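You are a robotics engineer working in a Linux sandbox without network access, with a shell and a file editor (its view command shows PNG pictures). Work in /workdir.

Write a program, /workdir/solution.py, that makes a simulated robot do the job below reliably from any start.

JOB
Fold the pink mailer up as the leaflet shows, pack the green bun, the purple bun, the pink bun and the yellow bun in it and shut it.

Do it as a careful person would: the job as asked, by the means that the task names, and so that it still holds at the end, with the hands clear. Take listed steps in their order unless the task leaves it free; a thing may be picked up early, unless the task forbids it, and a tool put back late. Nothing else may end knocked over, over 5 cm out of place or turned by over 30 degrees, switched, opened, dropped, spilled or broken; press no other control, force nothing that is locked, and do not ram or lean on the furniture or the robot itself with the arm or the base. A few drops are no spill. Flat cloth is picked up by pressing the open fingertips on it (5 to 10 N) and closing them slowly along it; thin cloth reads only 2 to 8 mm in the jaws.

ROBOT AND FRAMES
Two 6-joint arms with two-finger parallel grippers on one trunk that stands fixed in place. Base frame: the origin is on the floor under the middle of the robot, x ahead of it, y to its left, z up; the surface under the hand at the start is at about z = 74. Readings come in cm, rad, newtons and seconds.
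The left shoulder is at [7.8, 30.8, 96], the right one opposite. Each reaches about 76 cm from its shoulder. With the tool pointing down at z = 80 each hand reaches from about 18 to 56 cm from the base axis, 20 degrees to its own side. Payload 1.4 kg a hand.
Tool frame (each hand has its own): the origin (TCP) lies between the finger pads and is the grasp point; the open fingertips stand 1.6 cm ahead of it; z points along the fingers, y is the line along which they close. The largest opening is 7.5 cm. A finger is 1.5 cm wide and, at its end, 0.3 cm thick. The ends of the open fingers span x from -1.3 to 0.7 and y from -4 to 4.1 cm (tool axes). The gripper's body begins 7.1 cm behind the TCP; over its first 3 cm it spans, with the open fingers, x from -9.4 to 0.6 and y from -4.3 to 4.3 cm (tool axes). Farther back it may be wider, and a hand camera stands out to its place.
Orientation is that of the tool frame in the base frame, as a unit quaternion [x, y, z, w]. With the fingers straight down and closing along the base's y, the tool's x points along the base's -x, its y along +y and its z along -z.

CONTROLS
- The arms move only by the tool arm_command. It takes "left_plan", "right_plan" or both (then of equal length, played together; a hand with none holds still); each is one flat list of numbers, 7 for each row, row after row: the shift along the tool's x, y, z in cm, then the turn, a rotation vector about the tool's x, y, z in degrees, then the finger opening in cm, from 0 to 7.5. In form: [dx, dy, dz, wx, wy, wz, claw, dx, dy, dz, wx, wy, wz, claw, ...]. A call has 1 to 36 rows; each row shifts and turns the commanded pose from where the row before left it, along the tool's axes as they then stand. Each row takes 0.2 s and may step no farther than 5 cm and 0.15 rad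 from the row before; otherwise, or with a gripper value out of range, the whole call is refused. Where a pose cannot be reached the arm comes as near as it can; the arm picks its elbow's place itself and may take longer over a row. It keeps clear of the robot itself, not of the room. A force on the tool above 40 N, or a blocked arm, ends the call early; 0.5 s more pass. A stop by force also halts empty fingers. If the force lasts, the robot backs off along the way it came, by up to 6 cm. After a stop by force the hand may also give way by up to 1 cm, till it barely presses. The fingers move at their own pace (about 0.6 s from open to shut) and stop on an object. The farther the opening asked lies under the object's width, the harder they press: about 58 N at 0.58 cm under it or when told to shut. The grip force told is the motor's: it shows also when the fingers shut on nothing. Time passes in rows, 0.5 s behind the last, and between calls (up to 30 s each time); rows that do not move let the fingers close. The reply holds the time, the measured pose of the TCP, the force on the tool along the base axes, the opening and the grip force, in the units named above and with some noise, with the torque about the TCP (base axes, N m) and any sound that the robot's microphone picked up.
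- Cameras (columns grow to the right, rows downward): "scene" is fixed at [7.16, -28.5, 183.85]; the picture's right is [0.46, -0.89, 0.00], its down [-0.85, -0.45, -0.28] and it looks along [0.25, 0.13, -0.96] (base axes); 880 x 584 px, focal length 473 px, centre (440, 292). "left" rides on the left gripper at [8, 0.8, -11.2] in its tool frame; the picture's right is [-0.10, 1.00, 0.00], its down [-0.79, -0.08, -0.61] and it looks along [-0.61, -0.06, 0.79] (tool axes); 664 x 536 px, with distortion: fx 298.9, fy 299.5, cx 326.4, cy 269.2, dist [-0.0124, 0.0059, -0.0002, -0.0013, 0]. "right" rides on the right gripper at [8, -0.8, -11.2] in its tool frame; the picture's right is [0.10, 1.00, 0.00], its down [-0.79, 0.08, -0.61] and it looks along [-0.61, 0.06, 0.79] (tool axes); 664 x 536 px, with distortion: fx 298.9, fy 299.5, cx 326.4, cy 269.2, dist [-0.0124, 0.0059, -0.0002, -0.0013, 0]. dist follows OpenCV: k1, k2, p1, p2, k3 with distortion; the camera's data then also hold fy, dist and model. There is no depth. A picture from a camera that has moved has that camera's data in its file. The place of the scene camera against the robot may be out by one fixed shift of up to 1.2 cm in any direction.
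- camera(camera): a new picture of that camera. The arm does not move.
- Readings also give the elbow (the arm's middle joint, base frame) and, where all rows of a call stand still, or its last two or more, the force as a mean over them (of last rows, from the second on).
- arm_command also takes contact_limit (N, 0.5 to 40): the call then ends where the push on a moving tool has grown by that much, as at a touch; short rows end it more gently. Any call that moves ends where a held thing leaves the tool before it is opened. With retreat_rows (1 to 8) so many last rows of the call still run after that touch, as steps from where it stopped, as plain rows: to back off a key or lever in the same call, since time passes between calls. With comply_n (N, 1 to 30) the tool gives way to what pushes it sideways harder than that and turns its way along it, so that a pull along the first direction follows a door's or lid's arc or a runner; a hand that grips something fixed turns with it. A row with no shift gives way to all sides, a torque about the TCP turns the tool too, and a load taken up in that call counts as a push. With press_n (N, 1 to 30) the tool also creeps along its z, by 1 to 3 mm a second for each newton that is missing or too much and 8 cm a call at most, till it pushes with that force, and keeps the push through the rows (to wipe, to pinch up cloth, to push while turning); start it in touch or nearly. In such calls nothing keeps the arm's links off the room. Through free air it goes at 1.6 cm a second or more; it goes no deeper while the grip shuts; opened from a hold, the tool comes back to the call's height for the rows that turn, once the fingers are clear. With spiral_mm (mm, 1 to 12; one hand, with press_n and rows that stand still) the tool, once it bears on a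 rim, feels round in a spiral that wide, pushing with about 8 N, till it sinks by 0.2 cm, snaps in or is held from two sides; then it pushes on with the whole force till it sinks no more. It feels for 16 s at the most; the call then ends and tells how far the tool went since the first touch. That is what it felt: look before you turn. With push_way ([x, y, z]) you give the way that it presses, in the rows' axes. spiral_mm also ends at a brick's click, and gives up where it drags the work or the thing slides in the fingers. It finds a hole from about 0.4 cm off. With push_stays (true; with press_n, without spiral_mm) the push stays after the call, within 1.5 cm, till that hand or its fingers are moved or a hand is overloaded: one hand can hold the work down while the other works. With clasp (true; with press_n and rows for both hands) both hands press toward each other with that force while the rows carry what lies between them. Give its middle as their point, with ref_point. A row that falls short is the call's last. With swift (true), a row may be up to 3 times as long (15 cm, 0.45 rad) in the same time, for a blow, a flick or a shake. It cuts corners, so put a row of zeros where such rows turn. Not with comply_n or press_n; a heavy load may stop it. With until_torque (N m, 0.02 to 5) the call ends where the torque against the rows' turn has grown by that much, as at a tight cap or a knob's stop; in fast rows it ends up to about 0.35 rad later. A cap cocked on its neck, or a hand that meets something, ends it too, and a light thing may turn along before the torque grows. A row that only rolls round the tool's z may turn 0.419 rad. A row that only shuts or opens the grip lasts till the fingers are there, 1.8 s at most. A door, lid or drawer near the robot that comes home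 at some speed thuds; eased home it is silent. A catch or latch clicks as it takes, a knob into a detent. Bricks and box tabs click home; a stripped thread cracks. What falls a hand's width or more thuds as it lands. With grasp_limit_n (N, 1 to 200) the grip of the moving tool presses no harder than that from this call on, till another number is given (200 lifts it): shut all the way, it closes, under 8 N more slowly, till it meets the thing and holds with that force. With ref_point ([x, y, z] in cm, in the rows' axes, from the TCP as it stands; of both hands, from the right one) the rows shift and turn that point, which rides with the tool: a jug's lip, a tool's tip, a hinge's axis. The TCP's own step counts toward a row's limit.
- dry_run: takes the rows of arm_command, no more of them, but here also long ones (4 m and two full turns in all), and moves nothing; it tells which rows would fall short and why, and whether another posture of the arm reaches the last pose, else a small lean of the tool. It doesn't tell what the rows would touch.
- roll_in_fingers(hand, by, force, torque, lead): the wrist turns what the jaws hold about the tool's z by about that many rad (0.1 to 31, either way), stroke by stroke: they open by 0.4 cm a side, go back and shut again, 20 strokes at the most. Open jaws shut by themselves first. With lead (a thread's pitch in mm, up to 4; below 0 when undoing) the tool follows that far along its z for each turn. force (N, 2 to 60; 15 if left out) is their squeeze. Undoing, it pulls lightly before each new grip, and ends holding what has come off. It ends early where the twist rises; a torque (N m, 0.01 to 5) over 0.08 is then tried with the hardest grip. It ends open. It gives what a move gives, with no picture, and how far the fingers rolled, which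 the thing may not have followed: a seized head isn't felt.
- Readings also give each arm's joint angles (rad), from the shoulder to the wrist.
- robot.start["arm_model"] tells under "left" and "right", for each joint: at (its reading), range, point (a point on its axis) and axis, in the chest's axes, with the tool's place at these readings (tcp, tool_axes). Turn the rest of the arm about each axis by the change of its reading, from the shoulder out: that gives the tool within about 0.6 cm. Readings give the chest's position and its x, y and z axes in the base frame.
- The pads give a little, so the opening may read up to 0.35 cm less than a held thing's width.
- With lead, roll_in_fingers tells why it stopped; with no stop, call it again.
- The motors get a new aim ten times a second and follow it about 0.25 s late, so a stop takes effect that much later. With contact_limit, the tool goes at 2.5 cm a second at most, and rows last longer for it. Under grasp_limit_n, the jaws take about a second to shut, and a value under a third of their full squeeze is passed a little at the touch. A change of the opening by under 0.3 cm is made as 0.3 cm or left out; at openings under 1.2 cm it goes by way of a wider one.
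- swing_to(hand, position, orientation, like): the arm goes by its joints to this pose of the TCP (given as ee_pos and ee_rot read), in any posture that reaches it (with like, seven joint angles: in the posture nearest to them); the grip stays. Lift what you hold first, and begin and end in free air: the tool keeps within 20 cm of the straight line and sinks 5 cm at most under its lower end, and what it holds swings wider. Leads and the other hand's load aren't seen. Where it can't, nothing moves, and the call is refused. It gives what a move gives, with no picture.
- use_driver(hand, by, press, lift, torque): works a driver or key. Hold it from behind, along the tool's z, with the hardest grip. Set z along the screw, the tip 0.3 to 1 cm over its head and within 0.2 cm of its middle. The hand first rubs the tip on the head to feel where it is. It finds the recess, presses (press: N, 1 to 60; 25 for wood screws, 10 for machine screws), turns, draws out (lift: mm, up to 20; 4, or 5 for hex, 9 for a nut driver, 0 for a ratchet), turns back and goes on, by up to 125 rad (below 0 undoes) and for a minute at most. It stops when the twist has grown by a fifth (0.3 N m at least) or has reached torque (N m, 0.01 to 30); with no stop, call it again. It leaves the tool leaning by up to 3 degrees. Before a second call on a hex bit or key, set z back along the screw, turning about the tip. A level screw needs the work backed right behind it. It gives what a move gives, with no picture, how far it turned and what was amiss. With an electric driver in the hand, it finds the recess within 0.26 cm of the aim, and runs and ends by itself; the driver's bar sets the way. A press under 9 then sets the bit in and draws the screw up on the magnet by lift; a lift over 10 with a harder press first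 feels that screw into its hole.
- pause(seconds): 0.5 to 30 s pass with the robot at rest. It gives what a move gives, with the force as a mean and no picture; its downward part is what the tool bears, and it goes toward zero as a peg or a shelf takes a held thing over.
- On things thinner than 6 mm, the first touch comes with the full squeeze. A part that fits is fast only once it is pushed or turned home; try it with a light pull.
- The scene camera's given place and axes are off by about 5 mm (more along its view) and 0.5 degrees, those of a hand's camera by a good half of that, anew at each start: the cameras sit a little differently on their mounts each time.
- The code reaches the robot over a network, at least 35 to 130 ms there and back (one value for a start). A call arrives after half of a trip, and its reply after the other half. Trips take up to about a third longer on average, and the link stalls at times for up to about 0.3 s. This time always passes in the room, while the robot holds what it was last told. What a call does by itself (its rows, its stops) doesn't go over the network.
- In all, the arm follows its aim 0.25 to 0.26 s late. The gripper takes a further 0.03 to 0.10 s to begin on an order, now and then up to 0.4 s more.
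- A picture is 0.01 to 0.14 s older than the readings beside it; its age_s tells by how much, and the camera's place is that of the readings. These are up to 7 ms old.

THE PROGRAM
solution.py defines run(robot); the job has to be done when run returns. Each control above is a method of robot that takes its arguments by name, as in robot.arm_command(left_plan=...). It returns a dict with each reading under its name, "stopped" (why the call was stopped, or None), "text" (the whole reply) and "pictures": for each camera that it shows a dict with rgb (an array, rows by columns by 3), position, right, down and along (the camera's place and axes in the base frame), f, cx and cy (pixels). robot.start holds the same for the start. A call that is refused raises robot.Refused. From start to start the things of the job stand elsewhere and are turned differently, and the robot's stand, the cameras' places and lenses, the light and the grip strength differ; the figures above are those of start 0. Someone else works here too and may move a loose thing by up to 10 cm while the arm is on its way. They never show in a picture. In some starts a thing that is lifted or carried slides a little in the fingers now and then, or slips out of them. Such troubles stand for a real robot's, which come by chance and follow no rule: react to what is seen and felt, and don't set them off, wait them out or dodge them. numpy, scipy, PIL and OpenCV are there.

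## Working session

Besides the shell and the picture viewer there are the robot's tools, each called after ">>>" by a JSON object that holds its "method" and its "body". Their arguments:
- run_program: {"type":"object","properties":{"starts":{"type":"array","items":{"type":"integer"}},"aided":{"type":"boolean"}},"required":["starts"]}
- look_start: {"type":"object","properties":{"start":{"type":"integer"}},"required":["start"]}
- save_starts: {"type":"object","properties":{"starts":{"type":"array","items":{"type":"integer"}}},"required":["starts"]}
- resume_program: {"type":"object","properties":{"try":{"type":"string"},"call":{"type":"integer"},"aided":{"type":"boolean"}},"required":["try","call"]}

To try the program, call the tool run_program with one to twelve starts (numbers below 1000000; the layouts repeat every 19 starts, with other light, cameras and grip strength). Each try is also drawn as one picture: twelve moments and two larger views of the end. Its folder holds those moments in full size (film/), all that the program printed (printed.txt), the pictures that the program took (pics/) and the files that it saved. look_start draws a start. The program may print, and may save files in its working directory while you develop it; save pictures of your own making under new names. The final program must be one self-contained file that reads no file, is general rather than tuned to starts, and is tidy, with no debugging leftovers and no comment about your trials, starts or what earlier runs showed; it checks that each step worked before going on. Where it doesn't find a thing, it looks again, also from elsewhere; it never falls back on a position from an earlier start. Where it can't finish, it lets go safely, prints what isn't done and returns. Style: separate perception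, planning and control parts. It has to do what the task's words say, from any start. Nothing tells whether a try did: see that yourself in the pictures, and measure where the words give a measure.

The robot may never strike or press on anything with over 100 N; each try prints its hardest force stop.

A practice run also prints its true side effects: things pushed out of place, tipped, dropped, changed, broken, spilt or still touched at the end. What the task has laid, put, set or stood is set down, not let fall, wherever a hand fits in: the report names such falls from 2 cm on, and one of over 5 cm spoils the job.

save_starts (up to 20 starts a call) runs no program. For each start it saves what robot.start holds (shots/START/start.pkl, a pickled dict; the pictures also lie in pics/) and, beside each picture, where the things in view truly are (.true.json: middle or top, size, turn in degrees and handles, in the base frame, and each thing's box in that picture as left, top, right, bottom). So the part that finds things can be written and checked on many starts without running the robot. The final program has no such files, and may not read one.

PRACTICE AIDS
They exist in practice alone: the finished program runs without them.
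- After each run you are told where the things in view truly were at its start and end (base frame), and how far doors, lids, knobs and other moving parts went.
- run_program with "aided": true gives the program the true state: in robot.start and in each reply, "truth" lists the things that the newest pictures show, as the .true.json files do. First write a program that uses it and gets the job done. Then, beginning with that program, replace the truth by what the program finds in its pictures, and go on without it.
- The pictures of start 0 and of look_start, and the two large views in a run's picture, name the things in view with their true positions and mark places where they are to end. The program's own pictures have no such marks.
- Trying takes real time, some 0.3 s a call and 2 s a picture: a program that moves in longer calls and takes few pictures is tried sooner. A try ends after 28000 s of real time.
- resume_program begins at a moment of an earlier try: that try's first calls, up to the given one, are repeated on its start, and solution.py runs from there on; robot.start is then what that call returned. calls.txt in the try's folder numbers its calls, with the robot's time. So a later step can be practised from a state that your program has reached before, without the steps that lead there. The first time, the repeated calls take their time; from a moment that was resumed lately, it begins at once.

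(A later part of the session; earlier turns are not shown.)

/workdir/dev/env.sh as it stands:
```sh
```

```bash
cd /workdir; d=$(ls -d runs/* | tail -1); echo $d; grep -v '^cal' $d/log.txt | cut -c1-250; ls $d/pics | grep png | tr '\n' ' '
```

```text
runs/041_start10
t407 #224 see r 39.98 2.35 -5.5 moved [ 0.13 -0.04  0.09] share 0.51/111 f=89 b=88 lfe=93 lbe=87 rfe=90 rbe=90 ro=91 rt=89 ri=91 | (41.4 2.2 -6) bw=87.9 fw=89.7 rbe=89.4 rfe=89.4 riw=87.9 rlw=1.4 row=89.6 rwt=91.4
t411 #226 pinch 0.24 r p -5.3 -9.3 5.1 e 0.00 -0.04 0.04 r 0.3 0.1 0.4 F -0 -1 1 | (41.4 2.2 -6) bw=87.9 fw=89.6 rbe=89.4 rfe=89.4 riw=88.0 rlw=1.4 row=89.5 rwt=91.3
t412 #227 led w 0.24 r p -5.3 -9.3 5.1 e 0.04 -0.01 0.04 r 0.2 0.5 0.3 F 1 -1 5 | (41.4 2.2 -5 tilt1) bw=88.0 fw=89.6 rbe=89.4 rfe=89.4 riw=88.0 rlw=1.4 row=89.5 rwt=91.3
stand [39.98  2.35 -5.53] [39.98  2.35 -5.53] 1.50
t413 #228 led w 0.24 r p -5.3 -9.3 5.1 e -0.01 0.01 -0.04 r 0.5 0.4 0.3 F 1 -0 1 | (41.4 2.2 -6 tilt1) bw=88.0 fw=89.6 rbe=89.4 rfe=89.4 riw=88.0 rlw=1.4 row=89.5 rwt=91.3
t414 #229 led w 0.24 r p -5.4 -9.3 5.0 e -0.05 -0.02 0.44 r 0.3 0.4 0.3 F -1 -2 11 | (41.4 2.2 -6 tilt1) bw=88.0 fw=89.6 rbe=89.4 rfe=89.4 riw=88.0 rlw=1.4 row=89.5 rwt=91.3
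t415 #230 led w 0.24 r p -3.3 -9.4 8.0 e -0.09 -0.09 -0.03 r -0.1 -0.3 -0.1 F -2 -1 -0 | (41.7 2.1 -6 tilt16) bw=88.0 fw=89.7 rbe=89.4 rfe=89.4 riw=88.0 rlw=1.4 row=89.6 rwt=91.3
t418 #232 see l 41.18 1.60 -6.6 moved [ 1.26 -0.63 -1.05] share 0.46/204 b=12 f=88 b=82 lfe=93 lbe=90 lw=-3 rfe=90 rbe=90 ro=91 rt=89 ri=90 | (41.7 2.2 -6 tilt16) fw=89.7 lwt=0.9 rbe=89.4 rfe=89.4 riw=88.0 rlw=1.4 row=89.6 rwt=91.3
t423 #235 led w 0.24 r p -5.2 -9.2 5.0 e 0.16 0.07 0.47 r 0.4 -0.7 -0.3 F 0 -1 11 | (41.8 2.1 -6 tilt2) fw=89.5 lfe=91.0 liw=6.9 low=12.9 lwt=7.7 rbe=89.4 rfe=89.4 riw=88.5 row=89.5 rwt=90.8
t423 #235 under l p -4.1 25.1 3.8 e -0.06 0.14 -0.31 r 0.3 -0.5 -0.2 F 0 2 -1 | (41.8 2.1 -6 tilt2) fw=89.5 lfe=91.0 liw=6.9 low=12.9 lwt=7.7 rbe=89.4 rfe=89.4 riw=88.5 row=89.5 rwt=90.8
t427 #237 upright l p -1.8 14.1 11.2 e -0.27 -0.04 -0.26 r 0.2 -0.2 -0.3 F 1 1 -1 | (41.9 2.1 -7 tilt1) lfe=91.0 liw=5.5 low=89.2 lwt=6.3 rbe=89.4 rfe=89.4 riw=88.6 row=89.5 rwt=90.8
t430 #239 see l 40.39 2.55 -6.4 moved [ 0.39  0.24 -0.89] share 0.57/147 f=91 b=88 lfe=91 lbe=86 lo=43 lt=4 li=4 rfe=90 rbe=90 ro=91 rt=89 ri=91 | (41.9 2.1 -7 tilt1) fw=88.3 liw=1.4 low=41.4 lwt=1.4 rbe=89.4 rfe=89.4 riw=88.6 rlw=1.3 row=89.5 rwt=90
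t431 #240 led w 0.24 r p -5.3 -9.3 5.1 e -0.02 0.03 0.03 r 0.4 -0.5 0.1 F -1 -1 -1 | (41.9 2.4 -7 tilt1) fw=88.3 liw=1.4 low=41.3 lwt=1.4 rbe=89.4 rfe=89.4 riw=88.6 rlw=1.3 row=89.5 rwt=90.8
stand [40.39  2.55 -6.41] [39.39 -1.45  2.59] 0.95
t433 #241 led w 0.24 r p -5.1 -8.8 5.1 e 0.25 0.55 -0.07 r 0.8 -0.2 -0.2 F 0 3 5 | (40.9 -0.8 2 tilt1) bw=88.3 fw=88.3 liw=1.4 lwt=1.4 rbe=89.4 rfe=89.4 riw=88.6 rlw=1.3 row=89.5 rwt=90.8
t434 #242 led w 0.24 r p -5.1 -8.8 5.0 e 0.18 0.49 0.44 r 0.8 -0.2 -0.0 F -0 3 16 | (40.9 -0.8 2 tilt1) bw=88.3 fw=88.3 liw=1.4 lwt=1.3 rbe=89.4 rfe=89.4 riw=88.6 rlw=1.3 row=89.5 rwt=90.8
t435 #244 see l 39.40 -0.70 2.5 moved [ 0.05  0.75 -0.07] share 0.60/136 f=92 b=88 lfe=91 lbe=85 lo=41 lt=3 li=3 rfe=90 rbe=90 ro=91 rt=89 ri=91 | (40.9 -0.8 2 tilt1) fw=88.3 lfe=91.0 liw=1.4 low=41.3 lwt=1.3 rbe=89.4 rfe=89.4 riw=88.6 row=89.5 rwt=9
t445 #246 rolled w 2.58 l p -1.2 11.8 3.4 e 0.34 0.02 0.50 r 0.5 -1.6 0.3 F -6 3 18 | (41.0 -0.9 2) lbe=90.0 lfe=90.3 liw=62.9 low=90.4 lwt=96.8 rbe=89.4 rfe=89.4 riw=88.6 row=89.5 rwt=90.8
t448 #247 squeezed w 0.85 l p -1.2 12.6 3.1 e 0.30 0.05 0.23 r 0.1 -1.3 0.4 F -1 -0 6 | (41.0 -1.0 2) lbe=89.5 lfe=89.5 liw=111.2 low=90.0 lwt=68.8 rbe=89.4 rfe=89.4 riw=88.6 row=89.5 rwt=90.8
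t449 #248 eased w 1.26 l p -1.5 12.5 2.6 e -0.01 -0.04 0.03 r 0.1 -0.7 0.2 F 1 0 1 | (41.0 -1.0 2) lbe=89.5 lfe=89.5 liw=108.6 low=89.8 lwt=69.6 rbe=89.4 rfe=89.4 riw=88.6 row=89.5 rwt=90.8
t452 #250 see l 39.48 -0.90 2.3 moved [ 0.07 -0.2  -0.19] share 0.72/159 f=89 b=88 lfe=92 lbe=85 lo=91 lt=81 li=105 rfe=90 rbe=89 ro=90 rt=89 ri=91 | (41.0 -1.0 2) fw=87.8 lfe=89.5 liw=108.4 low=89.8 lwt=69.6 rbe=89.4 rfe=89.4 riw=88.6 row=89.5 rwt=9
t456 #253 pressed False l p -0.2 12.3 8.2 e -0.11 0.05 0.47 r 0.3 -0.3 -0.1 F -5 1 17 | (41.0 -1.0 2) lbe=89.5 lfe=89.5 liw=107.7 low=89.8 lwt=70.0 rfe=89.4 riw=88.6 row=89.5 rwt=90.8
best pose left 0 1.50
t459 #257 see ls 39.38 -0.77 2.3 moved [-0.1   0.13 -0.  ] share 0.52/409 f=91 b=88 lfe=90 lbe=82 lo=84 lt=90 li=90 rfe=90 rbe=89 ro=90 rt=90 ri=91 | (41.0 -1.0 2) bw=88.3 fw=87.8 rbe=89.4 rfe=89.4 riw=88.6 rlw=1.3 row=89.5 rwt=90.7
== checkpoint tray call 257 t 459.90 (41.0 -1.0 2) bw=88.3 fw=87.8 rbe=89.4 rfe=89.4 riw=88.6 rlw=1.3 row=89.5 rwt=90.7
274_scene.png 276_right.png 284_left.png 289_left.png 292_left.png 297_left.png 303_left.png 310_left.png 311_scene.png 
```

```bash
cd /workdir/dev; ls; wc -l src/*; cat build.sh; cat env.sh; cat devtail.py
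```

```text
__pycache__
build.sh
cal1.py
cal2.py
cal3.py
cal4.py
devtail.py
e1.py
e10.py
e2.py
e3.py
e4.py
e5.py
e6.py
e7.py
e8.py
e9.py
env.sh
ex1.py
ex2.py
ex3.py
ex4.py
fake.py
fit2_011_start10.pkl
fit2_011_start13.pkl
fit_011_start10.pkl
fit_011_start13.pkl
flat.py
fz.py
kin.py
layouts.pkl
mont.py
sol.py
src
util.py
vis.py
x1.py
xlib.py
  115 src/00_geometry.py
  120 src/10_arm.py
  135 src/20_mailer.py
  175 src/30_vision.py
  197 src/32_track.py
   50 src/33_things.py
  168 src/35_room.py
  208 src/37_plan.py
  139 src/40_control.py
  398 src/60_job.py
 1705 total
#!/bin/bash
# usage: build.sh exp.py  -> dev solution with an experiment tail
cd /workdir/dev; cat src/[0-8]*.py devtail.py $1 > /workdir/solution.py; cat src/[0-8]*.py devtail.py > /workdir/dev/sol.py; python3 -m py_compile /workdir/solution.py
# ---------------------------------------------------------------- development aids
import pickle, os, time, json
np.set_printoptions(precision=2, suppress=True, linewidth=220)
def note(*a):
    with open('log.txt', 'a') as f: f.write(' '.join('%.2f' % x if isinstance(x, float) else str(x) for x in a) + '\n')
def views_px(v, cal, tips):
    l = apply(inverse(cal.mount()), FINGERTIPS); return ((tips - l[:, :2] / l[:, 2:]) * v.f).ravel()
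class Spy:
    def __init__(s, robot, n=0):
        s.r = robot; s.n = n; s.start = robot.start; s.Refused = robot.Refused; s.truth = {}; s.now = []; s.t = 0; s.see(robot.start)
    def see(s, r):
        if r.get('truth'):
            s.now = r['truth']
            for t in r['truth']: s.truth[t['name']] = t
        s.t = r.get('t', s.t)
    def __getattr__(s, k):
        f = getattr(s.r, k)
        def call(**kw):
            r = f(**kw); s.n += 1; s.see(r)
            if k not in ('camera', 'dry_run'):
                extra = [l[:170] for l in r['text'].split('\n') if not l.startswith(('t:', 'left_', 'right_', 'chest', 'left joints allow', 'right joints allow', 'stops so far'))]
                if extra: note('  !! call', s.n, extra)
            return r
        return call
def ang(job):
    spy = job.rig.robot; ab = lambda n: ''.join(x[0] for x in n.replace('pink mailer ', '').split())
    m = spy.truth.get('pink mailer')
    if m is None: return ''
    return '(%.1f %.1f %.0f%s) ' % (m['centre'][0], m['centre'][1], (m['yaw'] + 180) % 180 - 90, ' tilt%d' % m['tilt'] if m['tilt'] else '') + ' '.join('%s=%.1f' % (ab(t['name']), t['now']) for t in sorted(spy.now, key=lambda t: t['name']) if abs(t.get('now', 0)) > 0.7)
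def pose3(p): return '%.2f %.2f %.1f'%(p[0,3],p[1,3],yaw_of(p))
def abbr(n): return ''.join(x[0] for x in n.split())
def show(job, h, tag='', spot=(0, 0, 0)):
    rig = job.rig; Fi = inverse(job.mailer.pose); p = apply(Fi @ rig.at(h), spot); c = apply(Fi @ rig.goal(h), spot); f = Fi[:3, :3] @ rig.force(h)
    r = Fi[:3,:3] @ rig.goal(h)[:3,:3] @ untwist(inverse(rig.goal(h)) @ rig.at(h))[3:]
    note('t%d #%d'%(rig.robot.t,rig.robot.n), tag, h[0], 'p %.1f %.1f %.1f' % tuple(p), 'e %.2f %.2f %.2f' % tuple(p - c), 'r %.1f %.1f %.1f'%tuple(r), 'F %.0f %.0f %.0f' % tuple(f), '|', ang(job))
def report(job, views, fit):
    m=fit.mailer; spy=job.rig.robot
    note('t%d #%d see'%(spy.t,spy.n), ''.join(v.name[0] for v in views), pose3(m.pose), 'moved', untwist(inverse(job.mailer.pose)@m.pose)[[0,1,5]], 'share %.2f/%d'%fit.share(), ' '.join('%s=%.0f'%(abbr(n),a) for n,a in m.angles.items() if abs(a)>2.5), '|', ang(job))
    for v,c in zip(views,fit.cameras):
        told=v.pose; v.pose=c; o=Outline(v,m); s=o.support(); cov=o.covered(); v.pose=told; im=v.rgb[...,::-1].copy()
        for p,ss,cc in zip(o.pixels,s,cov):
            cv2.circle(im,tuple(int(x) for x in np.round(p*16)),18,(160,160,160) if cc else (0,200,0) if ss>0.5 else (255,0,0) if ss>0.2 else (0,0,255),-1,cv2.LINE_AA,4)
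        cv2.imwrite('fit_%03d_%s.jpg'%(spy.n,v.name),im)
    pickle.dump((job.mailer,m,[(v.name,v.pose,v.lens,v.dist,cv2.imencode('.png',v.rgb)[1],job.rig.card_colour[v.name]) for v in views],tang(job)),open('obs_%03d.pkl'%spy.n,'wb'))
def true_buns(job):
    for n,t in job.rig.robot.truth.items():
        if n.endswith(' bun'): job.world.buns[n.split()[0]]=on_table(t['centre'][0],t['centre'][1],t['yaw'])
def guarded(f):
    def run(robot):
        try: f(robot)
        except Exception:
            import traceback; note(traceback.format_exc())
    return run
def save(job, name):
    spy = job.rig.robot; job.rig.robot = None
    pickle.dump((job.__dict__, spy.n), open('ck_%s.pkl' % name, 'wb')); job.rig.robot = spy
    note('== checkpoint', name, 'call', spy.n, 't', float(spy.t), ang(job))
class _U(pickle.Unpickler):
    def find_class(s, m, n): return globals()[n] if n in globals() and not m.startswith(('numpy', 'scipy', 'builtins')) else super().find_class(m, n)
def load(robot, run, name):
    d, n = _U(open('/workdir/runs/%s/ck_%s.pkl' % (run, name), 'rb')).load()
    job = Job.__new__(Job); job.__dict__.update(d); job.rig.robot = Spy(robot, n); job.mailer = Mailer(job.mailer.pose, job.mailer.angles); return job
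TN = {'front': 'front wall', 'back': 'back wall', 'lid': 'lid', 'tuck': 'tuck flap'}
for _s in HANDS: TN.update({_s+' front ear': _s+' front ear', _s+' back ear': _s+' back ear', _s+' wing': _s+' lid wing', _s+' outer': _s+' outer wall', _s+' top': _s+' wall top', _s+' inner': _s+' inner wall'})
def tang(job):
    tr = job.rig.robot.truth
    return {k: float(tr['pink mailer '+v]['now']) for k, v in TN.items() if 'pink mailer '+v in tr}
import sys, types
_m = types.ModuleType('solmod'); sys.modules['solmod'] = _m
for _k, _v in list(globals().items()):
    if isinstance(_v, type) and _v.__module__ == __name__: _v.__module__ = 'solmod'; setattr(_m, _k, _v)
def margin(job,h,p):
    q=job.rig.cal[h].joints_for(p)
    return -99 if q is None else np.degrees(np.minimum(q-JOINT_LOW,JOINT_HIGH-q).min())
```

```bash
cd /workdir/dev; cat src/00_geometry.py src/10_arm.py src/20_mailer.py
```

```text
"""Fold a roll-end mailer, pack four buns in it and shut it (cm, degrees unless said)."""
import itertools
import re

import cv2
import numpy as np
from scipy.ndimage import map_coordinates
from scipy.optimize import least_squares
from scipy.sparse.csgraph import dijkstra
from scipy.spatial import ConvexHull, cKDTree
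from scipy.spatial.transform import Rotation

HANDS = ("left", "right")
SIDE = {"left": 1, "right": -1}
OTHER = {"left": "right", "right": "left"}
TABLE = 74.0


class Unfinished(Exception):
    """The job cannot be brought to its end."""


class Setback(Exception):
    """A move went wrong; its step may be tried again."""


# ======================================================================== geometry

def sind(a):
    return np.sin(np.radians(a))


def cosd(a):
    return np.cos(np.radians(a))


def unit(v):
    v = np.asarray(v, float)
    return v / np.linalg.norm(v)


def shift(x, y, z):
    m = np.eye(4)
    m[:3, 3] = x, y, z
    return m


def spin(axis, rad):
    """Turn about the x (0), y (1) or z (2) axis."""
    m = np.eye(4)
    j, k = (axis + 1) % 3, (axis + 2) % 3
    m[j, j] = m[k, k] = np.cos(rad)
    m[k, j] = np.sin(rad)
    m[j, k] = -m[k, j]
    return m


def turn(axis, degrees):
    return spin("xyz".index(axis), np.radians(degrees))


def twist(x):
    """Pose from a shift and a rotation vector in degrees."""
    m = shift(*x[:3])
    m[:3, :3] = cv2.Rodrigues(np.radians(np.asarray(x[3:6], float)))[0]
    return m


def untwist(m):
    return np.r_[m[:3, 3], Rotation.from_matrix(m[:3, :3]).as_rotvec(degrees=True)]


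def inverse(m):
    out = np.eye(4)
    out[:3, :3] = m[:3, :3].T
    out[:3, 3] = -m[:3, :3].T @ m[:3, 3]
    return out


def apply(m, points):
    return np.asarray(points, float) @ m[:3, :3].T + m[:3, 3]


def aim(z, x):
    """Orientation with its z along z and its x as near to x as can be."""
    z = unit(z)
    x = unit(np.asarray(x, float) - z * np.dot(x, z))
    m = np.eye(4)
    m[:3, :3] = np.stack([x, np.cross(z, x), z], 1)
    return m


def place(point, attitude, spot=(0, 0, 0)):
    """Tool pose that brings the tool's own point `spot` to `point`."""
    return shift(*point) @ attitude @ shift(*(-np.asarray(spot, float)))


def blend(a, b, s):
    m = a @ twist(np.r_[0, 0, 0, untwist(inverse(a) @ b)[3:] * s])
    m[:3, 3] = a[:3, 3] * (1 - s) + b[:3, 3] * s
    return m


def block(xs, ys, zs):
    return np.array([(x, y, z) for x in xs for y in ys for z in zs], float)


def on_table(x, y, yaw):
    return shift(x, y, TABLE) @ turn("z", yaw)


def yaw_of(m):
    return np.degrees(np.arctan2(m[1, 0], m[0, 0]))


# ======================================================================== model of the arm

JOINT_LOW = np.array([-2.583, -1.536, 0.55, -1.536, 0.035, -2.059])
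JOINT_HIGH = np.array([3.019, 2.059, 3.054, 1.536, 3.107, 2.059])
WRIST_TO_TCP = (4.4, 0.0, 16.63)
TIP = 1.6


def arm_foot(hand):
    return shift(6, 30 * SIDE[hand], 96)


def arm_frames(hand, q):
    """Frames of the six joints and of the tool."""
    s = SIDE[hand]
    frames = [arm_foot(hand) @ spin(2, -s * q[0])]
    for offset, axis, angle in (((2, 0, 0), 1, q[1]), ((0, 0, 26.4), 1, q[2]), ((-6, 0, 24.5), 1, q[3]),
                                ((0, 0, 7.4), 0, s * (np.pi / 2 - q[4])), ((0, 0, 0), 2, -s * q[5])):
        frames.append(frames[-1] @ shift(*offset) @ spin(axis, angle))
    return frames + [frames[-1] @ shift(*WRIST_TO_TCP)]


def arm_joints(hand, pose):
    """Joint angles for a tool pose, or None if it is too far."""
    s = SIDE[hand]
    wrist = pose[:3, 3] - pose[:3, :3] @ WRIST_TO_TCP - arm_foot(hand)[:3, 3]
    heading = np.arctan2(wrist[1], wrist[0])
    local = spin(2, -heading)[:3, :3] @ pose[:3, :3]
    pitch = np.arctan2(local[0, 2], local[2, 2]) % (2 * np.pi)
    swing = -np.arcsin(np.clip(local[1, 2], -1, 1))
    rest = (spin(1, pitch) @ spin(0, swing))[:3, :3].T @ local
    out = np.hypot(wrist[0], wrist[1]) - 2 - 7.4 * np.sin(pitch)
    up = wrist[2] - 7.4 * np.cos(pitch)
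    upper, fore, crank = 26.4, np.hypot(6, 24.5), np.arctan2(6, 24.5)
    cosine = (out * out + up * up - upper ** 2 - fore ** 2) / (2 * upper * fore)
    if abs(cosine) > 1:
        return None
    bend = np.arccos(cosine)
    lift = np.arctan2(out, up) - np.arctan2(fore * np.sin(bend), upper + fore * np.cos(bend))
    return np.array([-s * heading, lift, bend + crank, pitch - lift - bend - crank,
                     np.pi / 2 - s * swing, -s * np.arctan2(rest[1, 0], rest[0, 0])])


def wrist_load(hand, q):
    """Torque (N m) of the hand's weight on the two tilting joints of the wrist."""
    f = arm_frames(hand, q)
    centre = apply(f[5], (0, 0, 6))
    return np.array([np.cross(centre - f[i][:3, 3], (0, 0, -0.11)) @ axis
                     for i, axis in ((3, f[3][:3, 1]), (4, -SIDE[hand] * f[4][:3, 0]))])


class Calibration:
    """Relates the pose that an arm reads to the pose that its tool and camera truly have.

    Unknowns: six joint offsets, the arm's foot (6), the camera's mount (6), the wrist's sag (2).
    """
    MEAN = np.r_[np.zeros(18), 0.5, 0.5]
    SPREAD = np.r_[0.3, 0.6, 0.6, 4, 3, 3, 2, 1, 1, 0.3, 0.7, 0.3, 0.35, 0.35, 0.35, 0.25, 0.25, 0.25, 0.2, 0.2]

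    def __init__(self, hand, mount):
        self.hand = hand
        self.nominal_mount = mount
        self.x = self.MEAN.copy()
        self.views = []
        self.fingertips = None

    def _joint_error(self, q, x):
        error = x[:6].copy()
        error[3:5] += x[18:20] * wrist_load(self.hand, q)
        return np.radians(error)

    def _foot(self, x):
        foot = arm_foot(self.hand)
        return foot @ twist(x[6:12]) @ inverse(foot)

    def mount(self, x=None):
        x = self.x if x is None else x
        return shift(*x[12:15]) @ self.nominal_mount @ twist(np.r_[0, 0, 0, x[15:18]])

    def _tool(self, q, x):
        return self._foot(x) @ arm_frames(self.hand, q + self._joint_error(q, x))[-1]

    def frames(self, q):
        """The true frames of the joints and the tool at these readings."""
        return self._foot(self.x) @ np.array(arm_frames(self.hand, q + self._joint_error(q, self.x)))

    def true(self, read):
        q = arm_joints(self.hand, read)
        return read if q is None else self._tool(q, self.x)

    def joints_for(self, pose):
        """The joint readings at which the tool truly has this pose."""
        q = arm_joints(self.hand, inverse(self._foot(self.x)) @ pose)
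        return None if q is None else q - self._joint_error(q - np.radians(self.x[:6]), self.x)

    def read_for(self, pose):
        q = self.joints_for(pose)
        return pose if q is None else arm_frames(self.hand, q)[-1]

    def add(self, read, camera, covariance):
        """Take in a camera pose found in a picture, with its covariance in the camera's axes."""
        floor = np.diag([0.04, 0.04, 0.04, 0.08, 0.08, 0.08]) ** 2
        weight = np.linalg.cholesky(np.linalg.inv(covariance + floor)).T
        self.views.append((arm_joints(self.hand, read), inverse(camera), weight))
        self.solve()

    def solve(self):
        def residual(x):
            mount = self.mount(x)
            parts = [w @ untwist(found @ self._tool(q, x) @ mount) for q, found, w in self.views]
            if self.fingertips is not None:
                tips, seen = self.fingertips
                local = apply(inverse(mount), tips)
                parts.append((local[:, :2] / local[:, 2:] - seen).ravel() / 0.003)
            return np.concatenate(parts + [(x - self.MEAN) / self.SPREAD])

        self.x = least_squares(residual, self.x, loss="soft_l1", f_scale=2.0, x_scale=self.SPREAD,
                               ftol=1e-4, max_nfev=20).x


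# ======================================================================== model of the mailer
# The mailer's frame: origin on the table under the base's middle, x toward the lid, y to the left.

CARD = 0.3
HALF_DEPTH = 5.15
HALF_LENGTH = 12.84
WALL = 6.28
HALF_OUTLINE = np.array([
    (27.05, 0), (27.05, 9.23), (26.86, 10.0), (26.42, 10.63), (25.76, 11.06), (25.01, 11.25), (21.41, 11.25),
    (21.41, 11.75), (20.74, 11.76), (18.85, 17.1), (15.9, 17.1), (14.19, 15.87), (12.77, 14.44), (11.97, 13.07),
    (11.69, 11.8), (11.44, 11.8), (11.44, 12.55), (11.23, 12.55), (11.08, 14.77), (9.64, 17.25), (5.88, 17.25),
    (5.48, 16.87), (5.47, 12.55), (5.28, 12.55), (5.3, 19.19), (4.88, 19.19), (4.88, 19.82), (4.58, 25.94),
    (1.06, 25.94), (0.85, 26.2), (-0.85, 26.2), (-1.06, 25.94), (-4.58, 25.94), (-4.88, 19.82), (-4.88, 19.19),
    (-5.3, 19.19), (-5.28, 12.55), (-5.47, 12.55), (-5.48, 16.87), (-5.88, 17.25), (-9.64, 17.25),
    (-11.08, 14.77), (-11.23, 12.55), (-11.42, 12.55), (-11.42, 1.09), (-10.95, 0.99), (-10.65, 0.76),
    (-10.43, 0.45), (-10.33, 0)])
OUTLINE = np.vstack([HALF_OUTLINE, HALF_OUTLINE[-2:0:-1] * (1, -1)])
SLOTS = [np.array([(-1.08, 11.98), (1.08, 11.98), (1.08, 12.42), (-1.08, 12.42)]) * (1, s) for s in (1, -1)]


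class FlatBlank:
    """Signed distance (below 0 inside) to the outline of the flat blank."""
    DOTS, ORIGIN = 20, np.array([30.0, 40.0])

    def __init__(self):
        solid = np.zeros((80 * self.DOTS, 80 * self.DOTS), np.uint8)
        for polygon, value in [(OUTLINE, 1)] + [(slot, 0) for slot in SLOTS]:
            corners = np.round((polygon + self.ORIGIN)[:, ::-1] * self.DOTS * 16).astype(np.int32)
            cv2.fillPoly(solid, [corners], value, shift=4)
        inside, outside = (cv2.distanceTransform(m, cv2.DIST_L2, cv2.DIST_MASK_PRECISE) for m in (solid, 1 - solid))
        self.field = np.where(solid, 1 - inside, outside) / self.DOTS

    def distance(self, points):
        cells = (np.asarray(points)[..., :2] + self.ORIGIN) * self.DOTS
        return map_coordinates(self.field, [cells[..., 0], cells[..., 1]], order=1, mode="nearest")


BLANK = FlatBlank()


def _panels():
    """Each panel's outline, and its hinge: parent, the way it lies out when flat, how far out its crease is."""
    def whole(half):
        return np.vstack([half, np.array(half)[::-1] * (1, -1)])

    rim = HALF_OUTLINE
    shapes = {"base": whole([(5.15, HALF_LENGTH), (-5.15, HALF_LENGTH)]),
              "front": whole([(-5.15, 12.5), (-11.42, 12.5), *rim[-5:-1]]),
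              "back": whole([(11.43, 12.5), (5.15, 12.5)]),
              "lid": whole([(21.41, 11.7), (11.43, 11.7)]),
              "tuck": whole(rim[1:7])}
    hinges = {"front": ("base", (-1, 0), HALF_DEPTH), "back": ("base", (1, 0), HALF_DEPTH),
              "lid": ("back", (1, 0), 11.43), "tuck": ("lid", (1, 0), 21.41)}
    for side, s in SIDE.items():
        for name, parent, far, shape in (
                ("front ear", "front", 12.5, rim[17:23] * (-1, 1)), ("back ear", "back", 12.5, rim[17:23]),
                ("wing", "lid", 11.7, rim[8:15]),
                ("outer", "base", HALF_LENGTH, [(5.3, HALF_LENGTH), (5.3, 19.14), (-5.3, 19.14), (-5.3, HALF_LENGTH)]),
                ("top", side + " outer", 19.14, [(4.88, 19.14), (4.88, 19.8), (-4.88, 19.8), (-4.88, 19.14)]),
                ("inner", side + " top", 19.8, rim[26:34])):
            shapes[side + " " + name] = np.array(shape) * (1, s)
            hinges[side + " " + name] = (parent, (0, s), far)
    return shapes, hinges


SHAPES, HINGES = _panels()


def along_rim(polygon, spacing):
    """Evenly spread points on a polygon's sides, with the direction of the side at each."""
    points, ways = [], []
    for a, b in zip(polygon, np.roll(polygon, -1, axis=0)):
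        count = max(1, int(round(np.linalg.norm(b - a) / spacing)))
        points += [a + (b - a) * (i + 0.5) / count for i in range(count)]
        ways += [unit(b - a)] * count
    return np.array(points), np.array(ways)


def _dots(polygon):
    low, high = polygon.min(0), polygon.max(0)
    grid = [(x, y) for x in np.arange(low[0] + 0.6, high[0], 1.2) for y in np.arange(low[1] + 0.6, high[1], 1.2)
            if cv2.pointPolygonTest(polygon.astype(np.float32), (x, y), False) > 0]
    flat = np.vstack([polygon, along_rim(polygon, 0.7)[0], np.reshape(grid, (-1, 2))])
    return np.c_[flat, np.full(len(flat), CARD / 2)]


DOTS = {name: _dots(polygon) for name, polygon in SHAPES.items()}


def crease(name, angle):
    """How a panel is moved against its parent when it is folded by this angle."""
    _, (x, y), far = HINGES[name]
    centre = np.array([x * far, y * far, CARD / 2])
    m = spin(0, np.radians(y * angle)) if y else spin(1, np.radians(-x * angle))
    m[:3, 3] = centre - m[:3, :3] @ centre
    return m


def lineage(name):
    """A panel and all those by which it hangs on the base."""
    return [name] + (lineage(HINGES[name][0]) if name in HINGES else [])


class Mailer:
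    """Where the mailer stands and how far each crease is folded. The base's angle is its tilt about the back crease."""

    def __init__(self, pose, angles=None):
        self.pose = pose
        self.angles = dict(dict.fromkeys(SHAPES, 0.0), **(angles or {}))
        self._frames = {"base": pose @ shift(HALF_DEPTH, 0, 0) @ turn("y", self.angles["base"]) @ shift(-HALF_DEPTH, 0, 0)}

    def folded(self, changes):
        return Mailer(self.pose, dict(self.angles, **changes))

    def moved(self, pose):
        return Mailer(pose, self.angles)

    def frame(self, name):
        """Takes a panel's points from the flat blank to the base frame."""
        if name not in self._frames:
            self._frames[name] = self.frame(HINGES[name][0]) @ crease(name, self.angles[name])
        return self._frames[name]

    def frames(self):
        return np.array([self.frame(name) for name in SHAPES])

    def dots(self, without=()):
        """Points all over the card."""
        return np.vstack([apply(self.frame(name), DOTS[name]) for name in SHAPES if name not in without])


BUN, BUN_HEIGHT = 4.8, 4.0
BUN_DOTS = block(np.linspace(-BUN / 2, BUN / 2, 5), np.linspace(-BUN / 2, BUN / 2, 5), np.linspace(0.3, BUN_HEIGHT, 4))
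```

```bash
cd /workdir/dev; cat src/37_plan.py src/40_control.py
```

```text
# ======================================================================== planning: holds and places

def rest_after(peak):
    """The angle to which a crease springs back after it has been held at this one."""
    return 0.625 * (peak - 6)


def between(a, b, count):
    """States of the mailer from just after a up to b."""
    return [Mailer(blend(a.pose, b.pose, s), {n: a.angles[n] + s * (b.angles[n] - a.angles[n]) for n in SHAPES})
            for s in np.arange(1, count + 1) / count]


def mirrored(hand, x, y, yaw):
    """A place on the table that is given for the right hand."""
    return on_table(x, -SIDE[hand] * y, -SIDE[hand] * yaw)


class Grip:
    """A hand's hold on both faces of a flap, given on the flat blank for the right hand."""

    def __init__(self, hand, panel, point, way, camera_way):
        flip = np.array([1, -SIDE[hand], 1])
        self.hand, self.panel = hand, panel
        self.local = place(flip * (*point, CARD / 2), aim(flip * (*way, 0), flip * (*camera_way, 0)))

    def pose(self, mailer):
        return mailer.frame(self.panel) @ self.local


def ear_grip(hand, wall, slant=38, high=4.25, out=3.5):
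    """From the side, slanting down toward the wall's crease, with the camera on that crease's side."""
    x = 1 if wall == "back" else -1
    return Grip(hand, "%s %s ear" % (hand, wall), (x * (HALF_DEPTH + high), -12.5 - out), (-x * sind(slant), cosd(slant)), (-x, 0))


def wall_grip(hand):
    """From above on the front wall, toward the hand's own end."""
    return Grip(hand, "front", (-HALF_DEPTH - 4.9, -9.3), (cosd(10), sind(10)), (0, -1))


def wing_grip(hand, slant=30):
    """From the side, slanting down, with the camera below."""
    return Grip(hand, hand + " wing", (17.4, -15.4), (-sind(slant), cosd(slant)), (-1, 0))


def upright(hand, roll=0, forward=0, inward=0):
    """Tool pointing down, rolled so that its camera goes outward, with its tip leaning forward and inward."""
    s = SIDE[hand]
    return turn("x", -s * inward) @ turn("y", -forward) @ aim((0, 0, -1), (-cosd(roll), s * sind(roll), 0))


class World:
    """What is known of the things on the table, and how well a move would fit among them."""
    AMPLE = 1.5

    def __init__(self, cal):
        self.cal = cal
        self.mailer = None
        self.leaflet = np.zeros((0, 3))
        self.table_edge = 26.0
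        self.buns = {}

    def things(self, without=()):
        return np.vstack([self.leaflet] + [apply(pose, BUN_DOTS) for name, pose in self.buns.items() if name not in without])

    def arm(self, hand, pose, width):
        q = self.cal[hand].joints_for(pose)
        return None if q is None else whole_arm_balls(self.cal[hand].frames(q), width)

    def hand_score(self, hand, mailer, pose, width=0.0, other_arm=None, touching=False, without=()):
        """About the least room (cm) that the arm has; ten degrees to a joint's end count as one cm."""
        q = self.cal[hand].joints_for(pose)
        margin = joint_margin(q)
        if margin < -10:
            return margin / 10
        card = mailer.dots(without)
        card = card[apply(inverse(pose), card)[:, 2] < (-1.5 if touching else -0.5)]
        gaps = Room(self.cal[hand], np.vstack([card, self.things(without)]), other_arm).gaps(q, width)
        gaps["hand"] += 1.0
        gaps["table"] += 2.0 if touching else 0.5
        return min(self.AMPLE, margin / 10, *gaps.values())

    def reach_score(self, hand, mailer, poses):
        """The same for a hand whose room at the mailer itself doesn't depend on where that stands."""
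        card, room, scores = mailer.dots()[::3], Room(self.cal[hand], self.things()), [self.AMPLE]
        for pose in poses:
            q = self.cal[hand].joints_for(pose)
            scores.append(joint_margin(q) / 10)
            if scores[-1] > -1:
                gaps = dict(room.gaps(q, 2.0), table=self.AMPLE)
                scores += [*gaps.values(), gap_to_balls(*arm_balls(self.cal[hand].frames(q)), card)]
        return min(scores)

    def stand_score(self, mailer):
        """The least room (cm) between the mailer and the other things or the table's edge."""
        dots = mailer.dots()[::2]
        base = apply(mailer.pose, DOTS["base"][:4])
        near = cKDTree(self.things()).query(dots, distance_upper_bound=4)[0].min() - 1.0
        return min(self.AMPLE, near, PLATE.distance(dots).min(), base[:, 0].min() - self.table_edge + 1.5)

    def best_stand(self, hand, wish, score):
        """The place near the wished one (given for the right hand) that `score` likes best."""
        def rated(change):
            return score(mirrored(hand, *(np.array(wish) + change))) - 0.02 * np.linalg.norm(change * (1, 0.7, 0.4))

        change = np.zeros(3)
        for step in (4.0, 2.0, 2.0, 1.0, 1.0):
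            steps = [np.array(s) * (1, 2, 3) * step for s in itertools.product((0, -1, 1), repeat=3) if np.abs(s).sum() < 3]
            change = max((change + s for s in steps), key=rated)
        note("stand", np.array(wish), np.array(wish) + change, "%.2f" % score(mirrored(hand, *(np.array(wish) + change))))  # DEV
        return mirrored(hand, *(np.array(wish) + change))

    def held_score(self, grip, states, approach=0.0):
        """Room for a hand that holds a flap through these states, and for its way to the first."""
        wing = [grip.hand + " wing"] * ("back" in grip.panel)
        scores = [min(self.hand_score(grip.hand, m, grip.pose(m), without=wing), self.stand_score(m)) for m in states]
        if approach:
            scores.append(self.hand_score(grip.hand, states[0], grip.pose(states[0]) @ shift(0, 0, -approach), 3.0))
        return min(scores)


POKE_WIDTH, POKE_LEAN, SCOOP_ANGLE, SCOOP_WIDTH = 5.0, 8.0, 48.0, 2.4


def poke_pose(hand, mailer, out, height):
    """The outer finger's tip beside the back ear's end, `out` from the ear's crease."""
    s = SIDE[hand]
    return mailer.pose @ place((7.9, s * (12.5 + out), height), upright(hand, inward=POKE_LEAN), (0, s * (POKE_WIDTH / 2 + PAD), TIP))


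def scoop_poses(grip, mailer):
    """Beside the raised ear, and with the ear between the fingers."""
    pose = grip.pose(mailer.folded({grip.panel: SCOOP_ANGLE}))
    return shift(*mailer.pose[:3, :3] @ (0, 4 * SIDE[grip.hand], 0)) @ pose, pose


def lift_states(grip, mailer, peak):
    return [mailer.folded({"back": a, grip.panel: SCOOP_ANGLE - a / 5}) for a in (0, peak / 2, peak)]


def crease_states(grip, mailer, peak):
    """On the way to a deep fold the held ear is bent back a little, which keeps the hand off the table."""
    wall = HINGES[grip.panel][0]
    return [mailer.folded({wall: a, grip.panel: -14 * np.clip((a - peak + 40) / 40, 0, 1)}) for a in (90, peak - 32, peak - 16, peak)]


EAR_PUSH = {"back": ((104, 50), (50, 50)), "front": ((55, 58), (70, 47))}
SHUT_TIPS = block((-1.3, 0.65), (-0.47, 0.47), [TIP])


def handed(hand, pose):
    """A pose that is given for the right hand, mirrored for the left."""
    flip = np.diag([1, -SIDE[hand], 1, 1])
    return flip @ pose @ flip


def ear_push_pose(hand, mailer, wall, angle):
    """The shut fingertips on an ear's outer face, low down, with the ear folded by this angle."""
    ear, share = "%s %s ear" % (hand, wall), np.clip(angle / 150, 0, 1)
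    heading, slope = (1 - share, share) @ np.array(EAR_PUSH[wall])
    attitude = mailer.pose @ handed(hand, turn("z", heading) @ aim((cosd(slope), 0, -sind(slope)), (0, 0, -1)) @ turn("z", 108))
    attitude[:3, 3] = 0
    frame, middle = mailer.folded({ear: angle}).frame(ear), SHUT_TIPS.mean(0)
    ahead = (apply(attitude, SHUT_TIPS - middle) @ frame[:3, 2]).max()
    spot = ((HALF_DEPTH + 2.0) * (1 if wall == "back" else -1), SIDE[hand] * (12.5 + 3.2), -ahead)
    return place(apply(frame, spot), attitude, middle)


def end_state(hand, mailer, outer, rolled):
    """The mailer with one end's outer wall raised and its inner wall rolled over by so much in all."""
    return mailer.folded({hand + " outer": outer, hand + " top": rolled / 2, hand + " inner": rolled / 2})


def end_push_row(hand, mailer, outer, rolled, reach, lean, along=-0.5):
    """The shut fingertips under the inner wall, `reach` beyond its crease."""
    s = SIDE[hand]
    point = apply(inverse(mailer.pose) @ end_state(hand, mailer, outer, rolled).frame(hand + " inner"), (along, s * (19.8 + reach), 0))
    return mailer.pose @ place(point, upright(hand, 0, 28, lean), (-0.3, -s * 0.47, TIP)), 0.0


def roll_row(hand, mailer, outer, rolled, reach, along=-0.5):
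    """One fingertip on the inner wall, `reach` beyond its crease, and the other on the outer wall."""
    s = SIDE[hand]
    inner = apply(inverse(mailer.pose) @ end_state(hand, mailer, outer, rolled).frame(hand + " inner"), (along, s * (19.8 + reach), 0))
    low = min(4.3, inner[2])
    inward, up = HALF_LENGTH + CARD / 2 + low * cosd(outer) - s * inner[1], inner[2] - low
    lean = np.degrees(np.arctan2(up, inward))
    span = np.hypot(inward, up) - 0.4 * sind(lean)
    return mailer.pose @ place(inner, upright(hand, 0, 28, lean), (-0.3, -s * (span / 2 + 0.3 * sind(lean)), TIP)), span


ROLL = ((82, 40, 4.4), (84, 55, 4.4), (85, 75, 4.4), (85, 95, 4.4), (85, 110, 4.5), (85, 125, 4.7), (86, 140, 5.0), (87, 155, 5.3),
        (88, 162, 5.3))


def seat_pose(hand, mailer, height):
    """The shut fingertips over the top of a rolled end wall."""
    return mailer.pose @ place((0, SIDE[hand] * 12.3, height), upright(hand, 0, 28), (0.65, 0, TIP))


def watch_poses(hand, point):
    """Places from which the hand's camera has the point well in view."""
    for around, height, far in itertools.product((50, 70, 30, 90), (24, 30), (20, 14)):
        way = np.array([cosd(around), -SIDE[hand] * sind(around), 0])
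        yield place(point - far * way + (0, 0, height), aim(0.45 * way + (0, 0, -1), -way))


# ======================================================================== control

class Rig:
    """Both arms, driven by true poses in the base frame."""
    ROWS_PER_CALL = 36

    def __init__(self, robot):
        self.robot = robot
        self.state = robot.start
        self.aim = {h: self.read(h) for h in HANDS}
        self.opening = {h: float(min(7.5, self.width(h))) for h in HANDS}
        self.cal = {h: Calibration(h, inverse(self.read(h)) @ View(h, robot.start["pictures"][h]).told) for h in HANDS}
        self.card_colour = {}
        self.scene_pose = None

    def read(self, hand):
        pose = shift(*self.state[hand + "_ee_pos"])
        pose[:3, :3] = Rotation.from_quat(self.state[hand + "_ee_rot"]).as_matrix()
        return pose

    def at(self, hand):
        """Where the tool truly is."""
        return self.cal[hand].true(self.read(hand))

    def goal(self, hand):
        """Where the tool is told to be."""
        return self.cal[hand].true(self.aim[hand])

    def lag(self, hand):
        """How far the tool is held off its goal."""
        return self.at(hand)[:3, 3] - self.goal(hand)[:3, 3]

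    def force(self, hand):
        return np.array(self.state.get(hand + "_mean force", self.state[hand + "_ft_force"]), float)

    def width(self, hand):
        return float(self.state[hand + "_width"])

    def heard(self, sound):
        return any(line.startswith("heard") and sound in line for line in self.state["text"].splitlines())

    def look(self, camera):
        view = View(camera, self.robot.camera(camera=camera)["pictures"][camera])
        if camera in HANDS:
            cal = self.cal[camera]
            view.read = view.told @ inverse(cal.nominal_mount)
            view.pose = cal.true(view.read) @ cal.mount()
        elif self.scene_pose is not None:
            view.pose = self.scene_pose
        if camera in self.card_colour:
            view.classify(self.card_colour[camera])
        return view

    def rows(self, hand, poses, opening=None, step=3.0, swing=7.0, rest=0):
        """Rows (pose, opening) through the given poses, at most `step` cm and `swing` degrees each."""
        opening = self.opening[hand] if opening is None else opening
        last, rows = self.goal(hand), []
        for pose in [poses] if isinstance(poses, np.ndarray) else poses:
            change = untwist(inverse(last) @ pose)
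            count = max(1, int(np.ceil(max(np.linalg.norm(change[:3]) / step, np.linalg.norm(change[3:]) / swing) - 0.01)))
            rows += [(blend(last, pose, (i + 1) / count), opening) for i in range(count)]
            last = pose
        return rows + [(last, opening)] * rest

    def route_rows(self, hand, way, opening):
        """Rows along a route: long ones in the open and short ones near things."""
        poses = [self.cal[hand].frames(q)[-1] for q, _ in way]
        costs = [0.0]
        for a, b, (_, gap) in zip(poses, poses[1:], way[1:]):
            change = untwist(inverse(a) @ b)
            pace = float(np.clip(0.35 + 0.25 * gap, 0.35, 1.0))
            costs.append(costs[-1] + 1e-6 + max(np.linalg.norm(change[:3]) / 4.4, np.linalg.norm(change[3:]) / 7.8) / pace)
        joints = np.array([q for q, _ in way])
        stops = np.linspace(0, costs[-1], int(costs[-1]) + 2)[1:]
        joints = np.stack([np.interp(stops, costs, column) for column in joints.T], 1)
        return self.rows(hand, [self.cal[hand].frames(q)[-1] for q in joints], opening, step=4.8, swing=8.4)

    def play(self, plans, holding=True, **options):
        """Play rows for one or both hands. A stop is a setback, but not that of a hand that isn't meant to hold."""
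        first, count = 0, max(len(rows) for rows in plans.values())
        while first < count:
            call, aims, end = {}, {}, min(count, first + self.ROWS_PER_CALL)
            for hand, rows in plans.items():
                flat, last = [], self.aim[hand]
                for i in range(first, end):
                    pose, self.opening[hand] = rows[min(i, len(rows) - 1)]
                    target = self.cal[hand].read_for(pose)
                    flat += [round(float(x), 4) for x in (*untwist(inverse(last) @ target), self.opening[hand])]
                    last = target
                call[hand + "_plan"], aims[hand] = flat, last
            self.state = self.robot.arm_command(**call, **options)
            self.aim.update(aims)
            for hand in HANDS:
                if (self.state["stopped"] and hand in plans) or hand + " hand out of reach" in self.state["text"]:
                    self.aim[hand] = self.read(hand)
            if self.state["stopped"]:
                row = re.search(r"stopped in row (\d+).*left the tool", self.state["text"])
                if holding or not row:
                    raise Setback("the arm was stopped: %s" % self.state["stopped"])
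                end = first + max(1, int(row.group(1)) - 1)
            first = end

    def move(self, hand, poses, opening=None, step=3.0, swing=7.0, rest=0, **options):
        self.play({hand: self.rows(hand, poses, opening, step, swing, rest)}, **options)

    def nudge(self, hand, by, **options):
        self.move(hand, shift(*by) @ self.goal(hand), **options)

    def insist(self, hand, pose, most=1.5):
        """Lead the goal beyond the pose till the soft arm is there in spite of what pushes it back."""
        for _ in range(3):
            miss = pose[:3, 3] - self.at(hand)[:3, 3]
            lead = self.goal(hand)[:3, 3] + miss - pose[:3, 3]
            if np.linalg.norm(miss) < 0.15:
                return
            self.move(hand, shift(*lead * min(1, most / np.linalg.norm(lead))) @ pose)

    def follow(self, hand, rows, step=1.0, swing=5.0, **options):
        """Pass through the rows (pose, opening), changing the opening evenly on the way."""
        fine, (last, width) = [], (self.goal(hand), self.opening[hand])
        for pose, opening in rows:
            change = untwist(inverse(last) @ pose)
            count = int(max(np.linalg.norm(change[:3]) / step, np.linalg.norm(change[3:]) / swing, abs(opening - width) / step)) + 1
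            fine += [(blend(last, pose, s), width + s * (opening - width)) for s in np.arange(1, count + 1) / count]
            last, width = pose, opening
        self.play({hand: fine}, holding=False, **options)

    def wait(self, seconds):
        self.state = self.robot.pause(seconds=seconds)

    def touch_down(self, hand, pose):
        """Go down onto what is expected at this pose. Returns how much higher it was met."""
        for depth in (0.5, 0.9, 1.3):
            self.move(hand, [shift(0, 0, 0.4) @ pose, shift(0, 0, -depth) @ pose][depth > 0.5:], step=1.5, rest=1)
            if self.lag(hand)[2] > 0.25:
                return self.at(hand)[2, 3] - pose[2, 3]
        raise Setback("the fingers met nothing to bear on")
```

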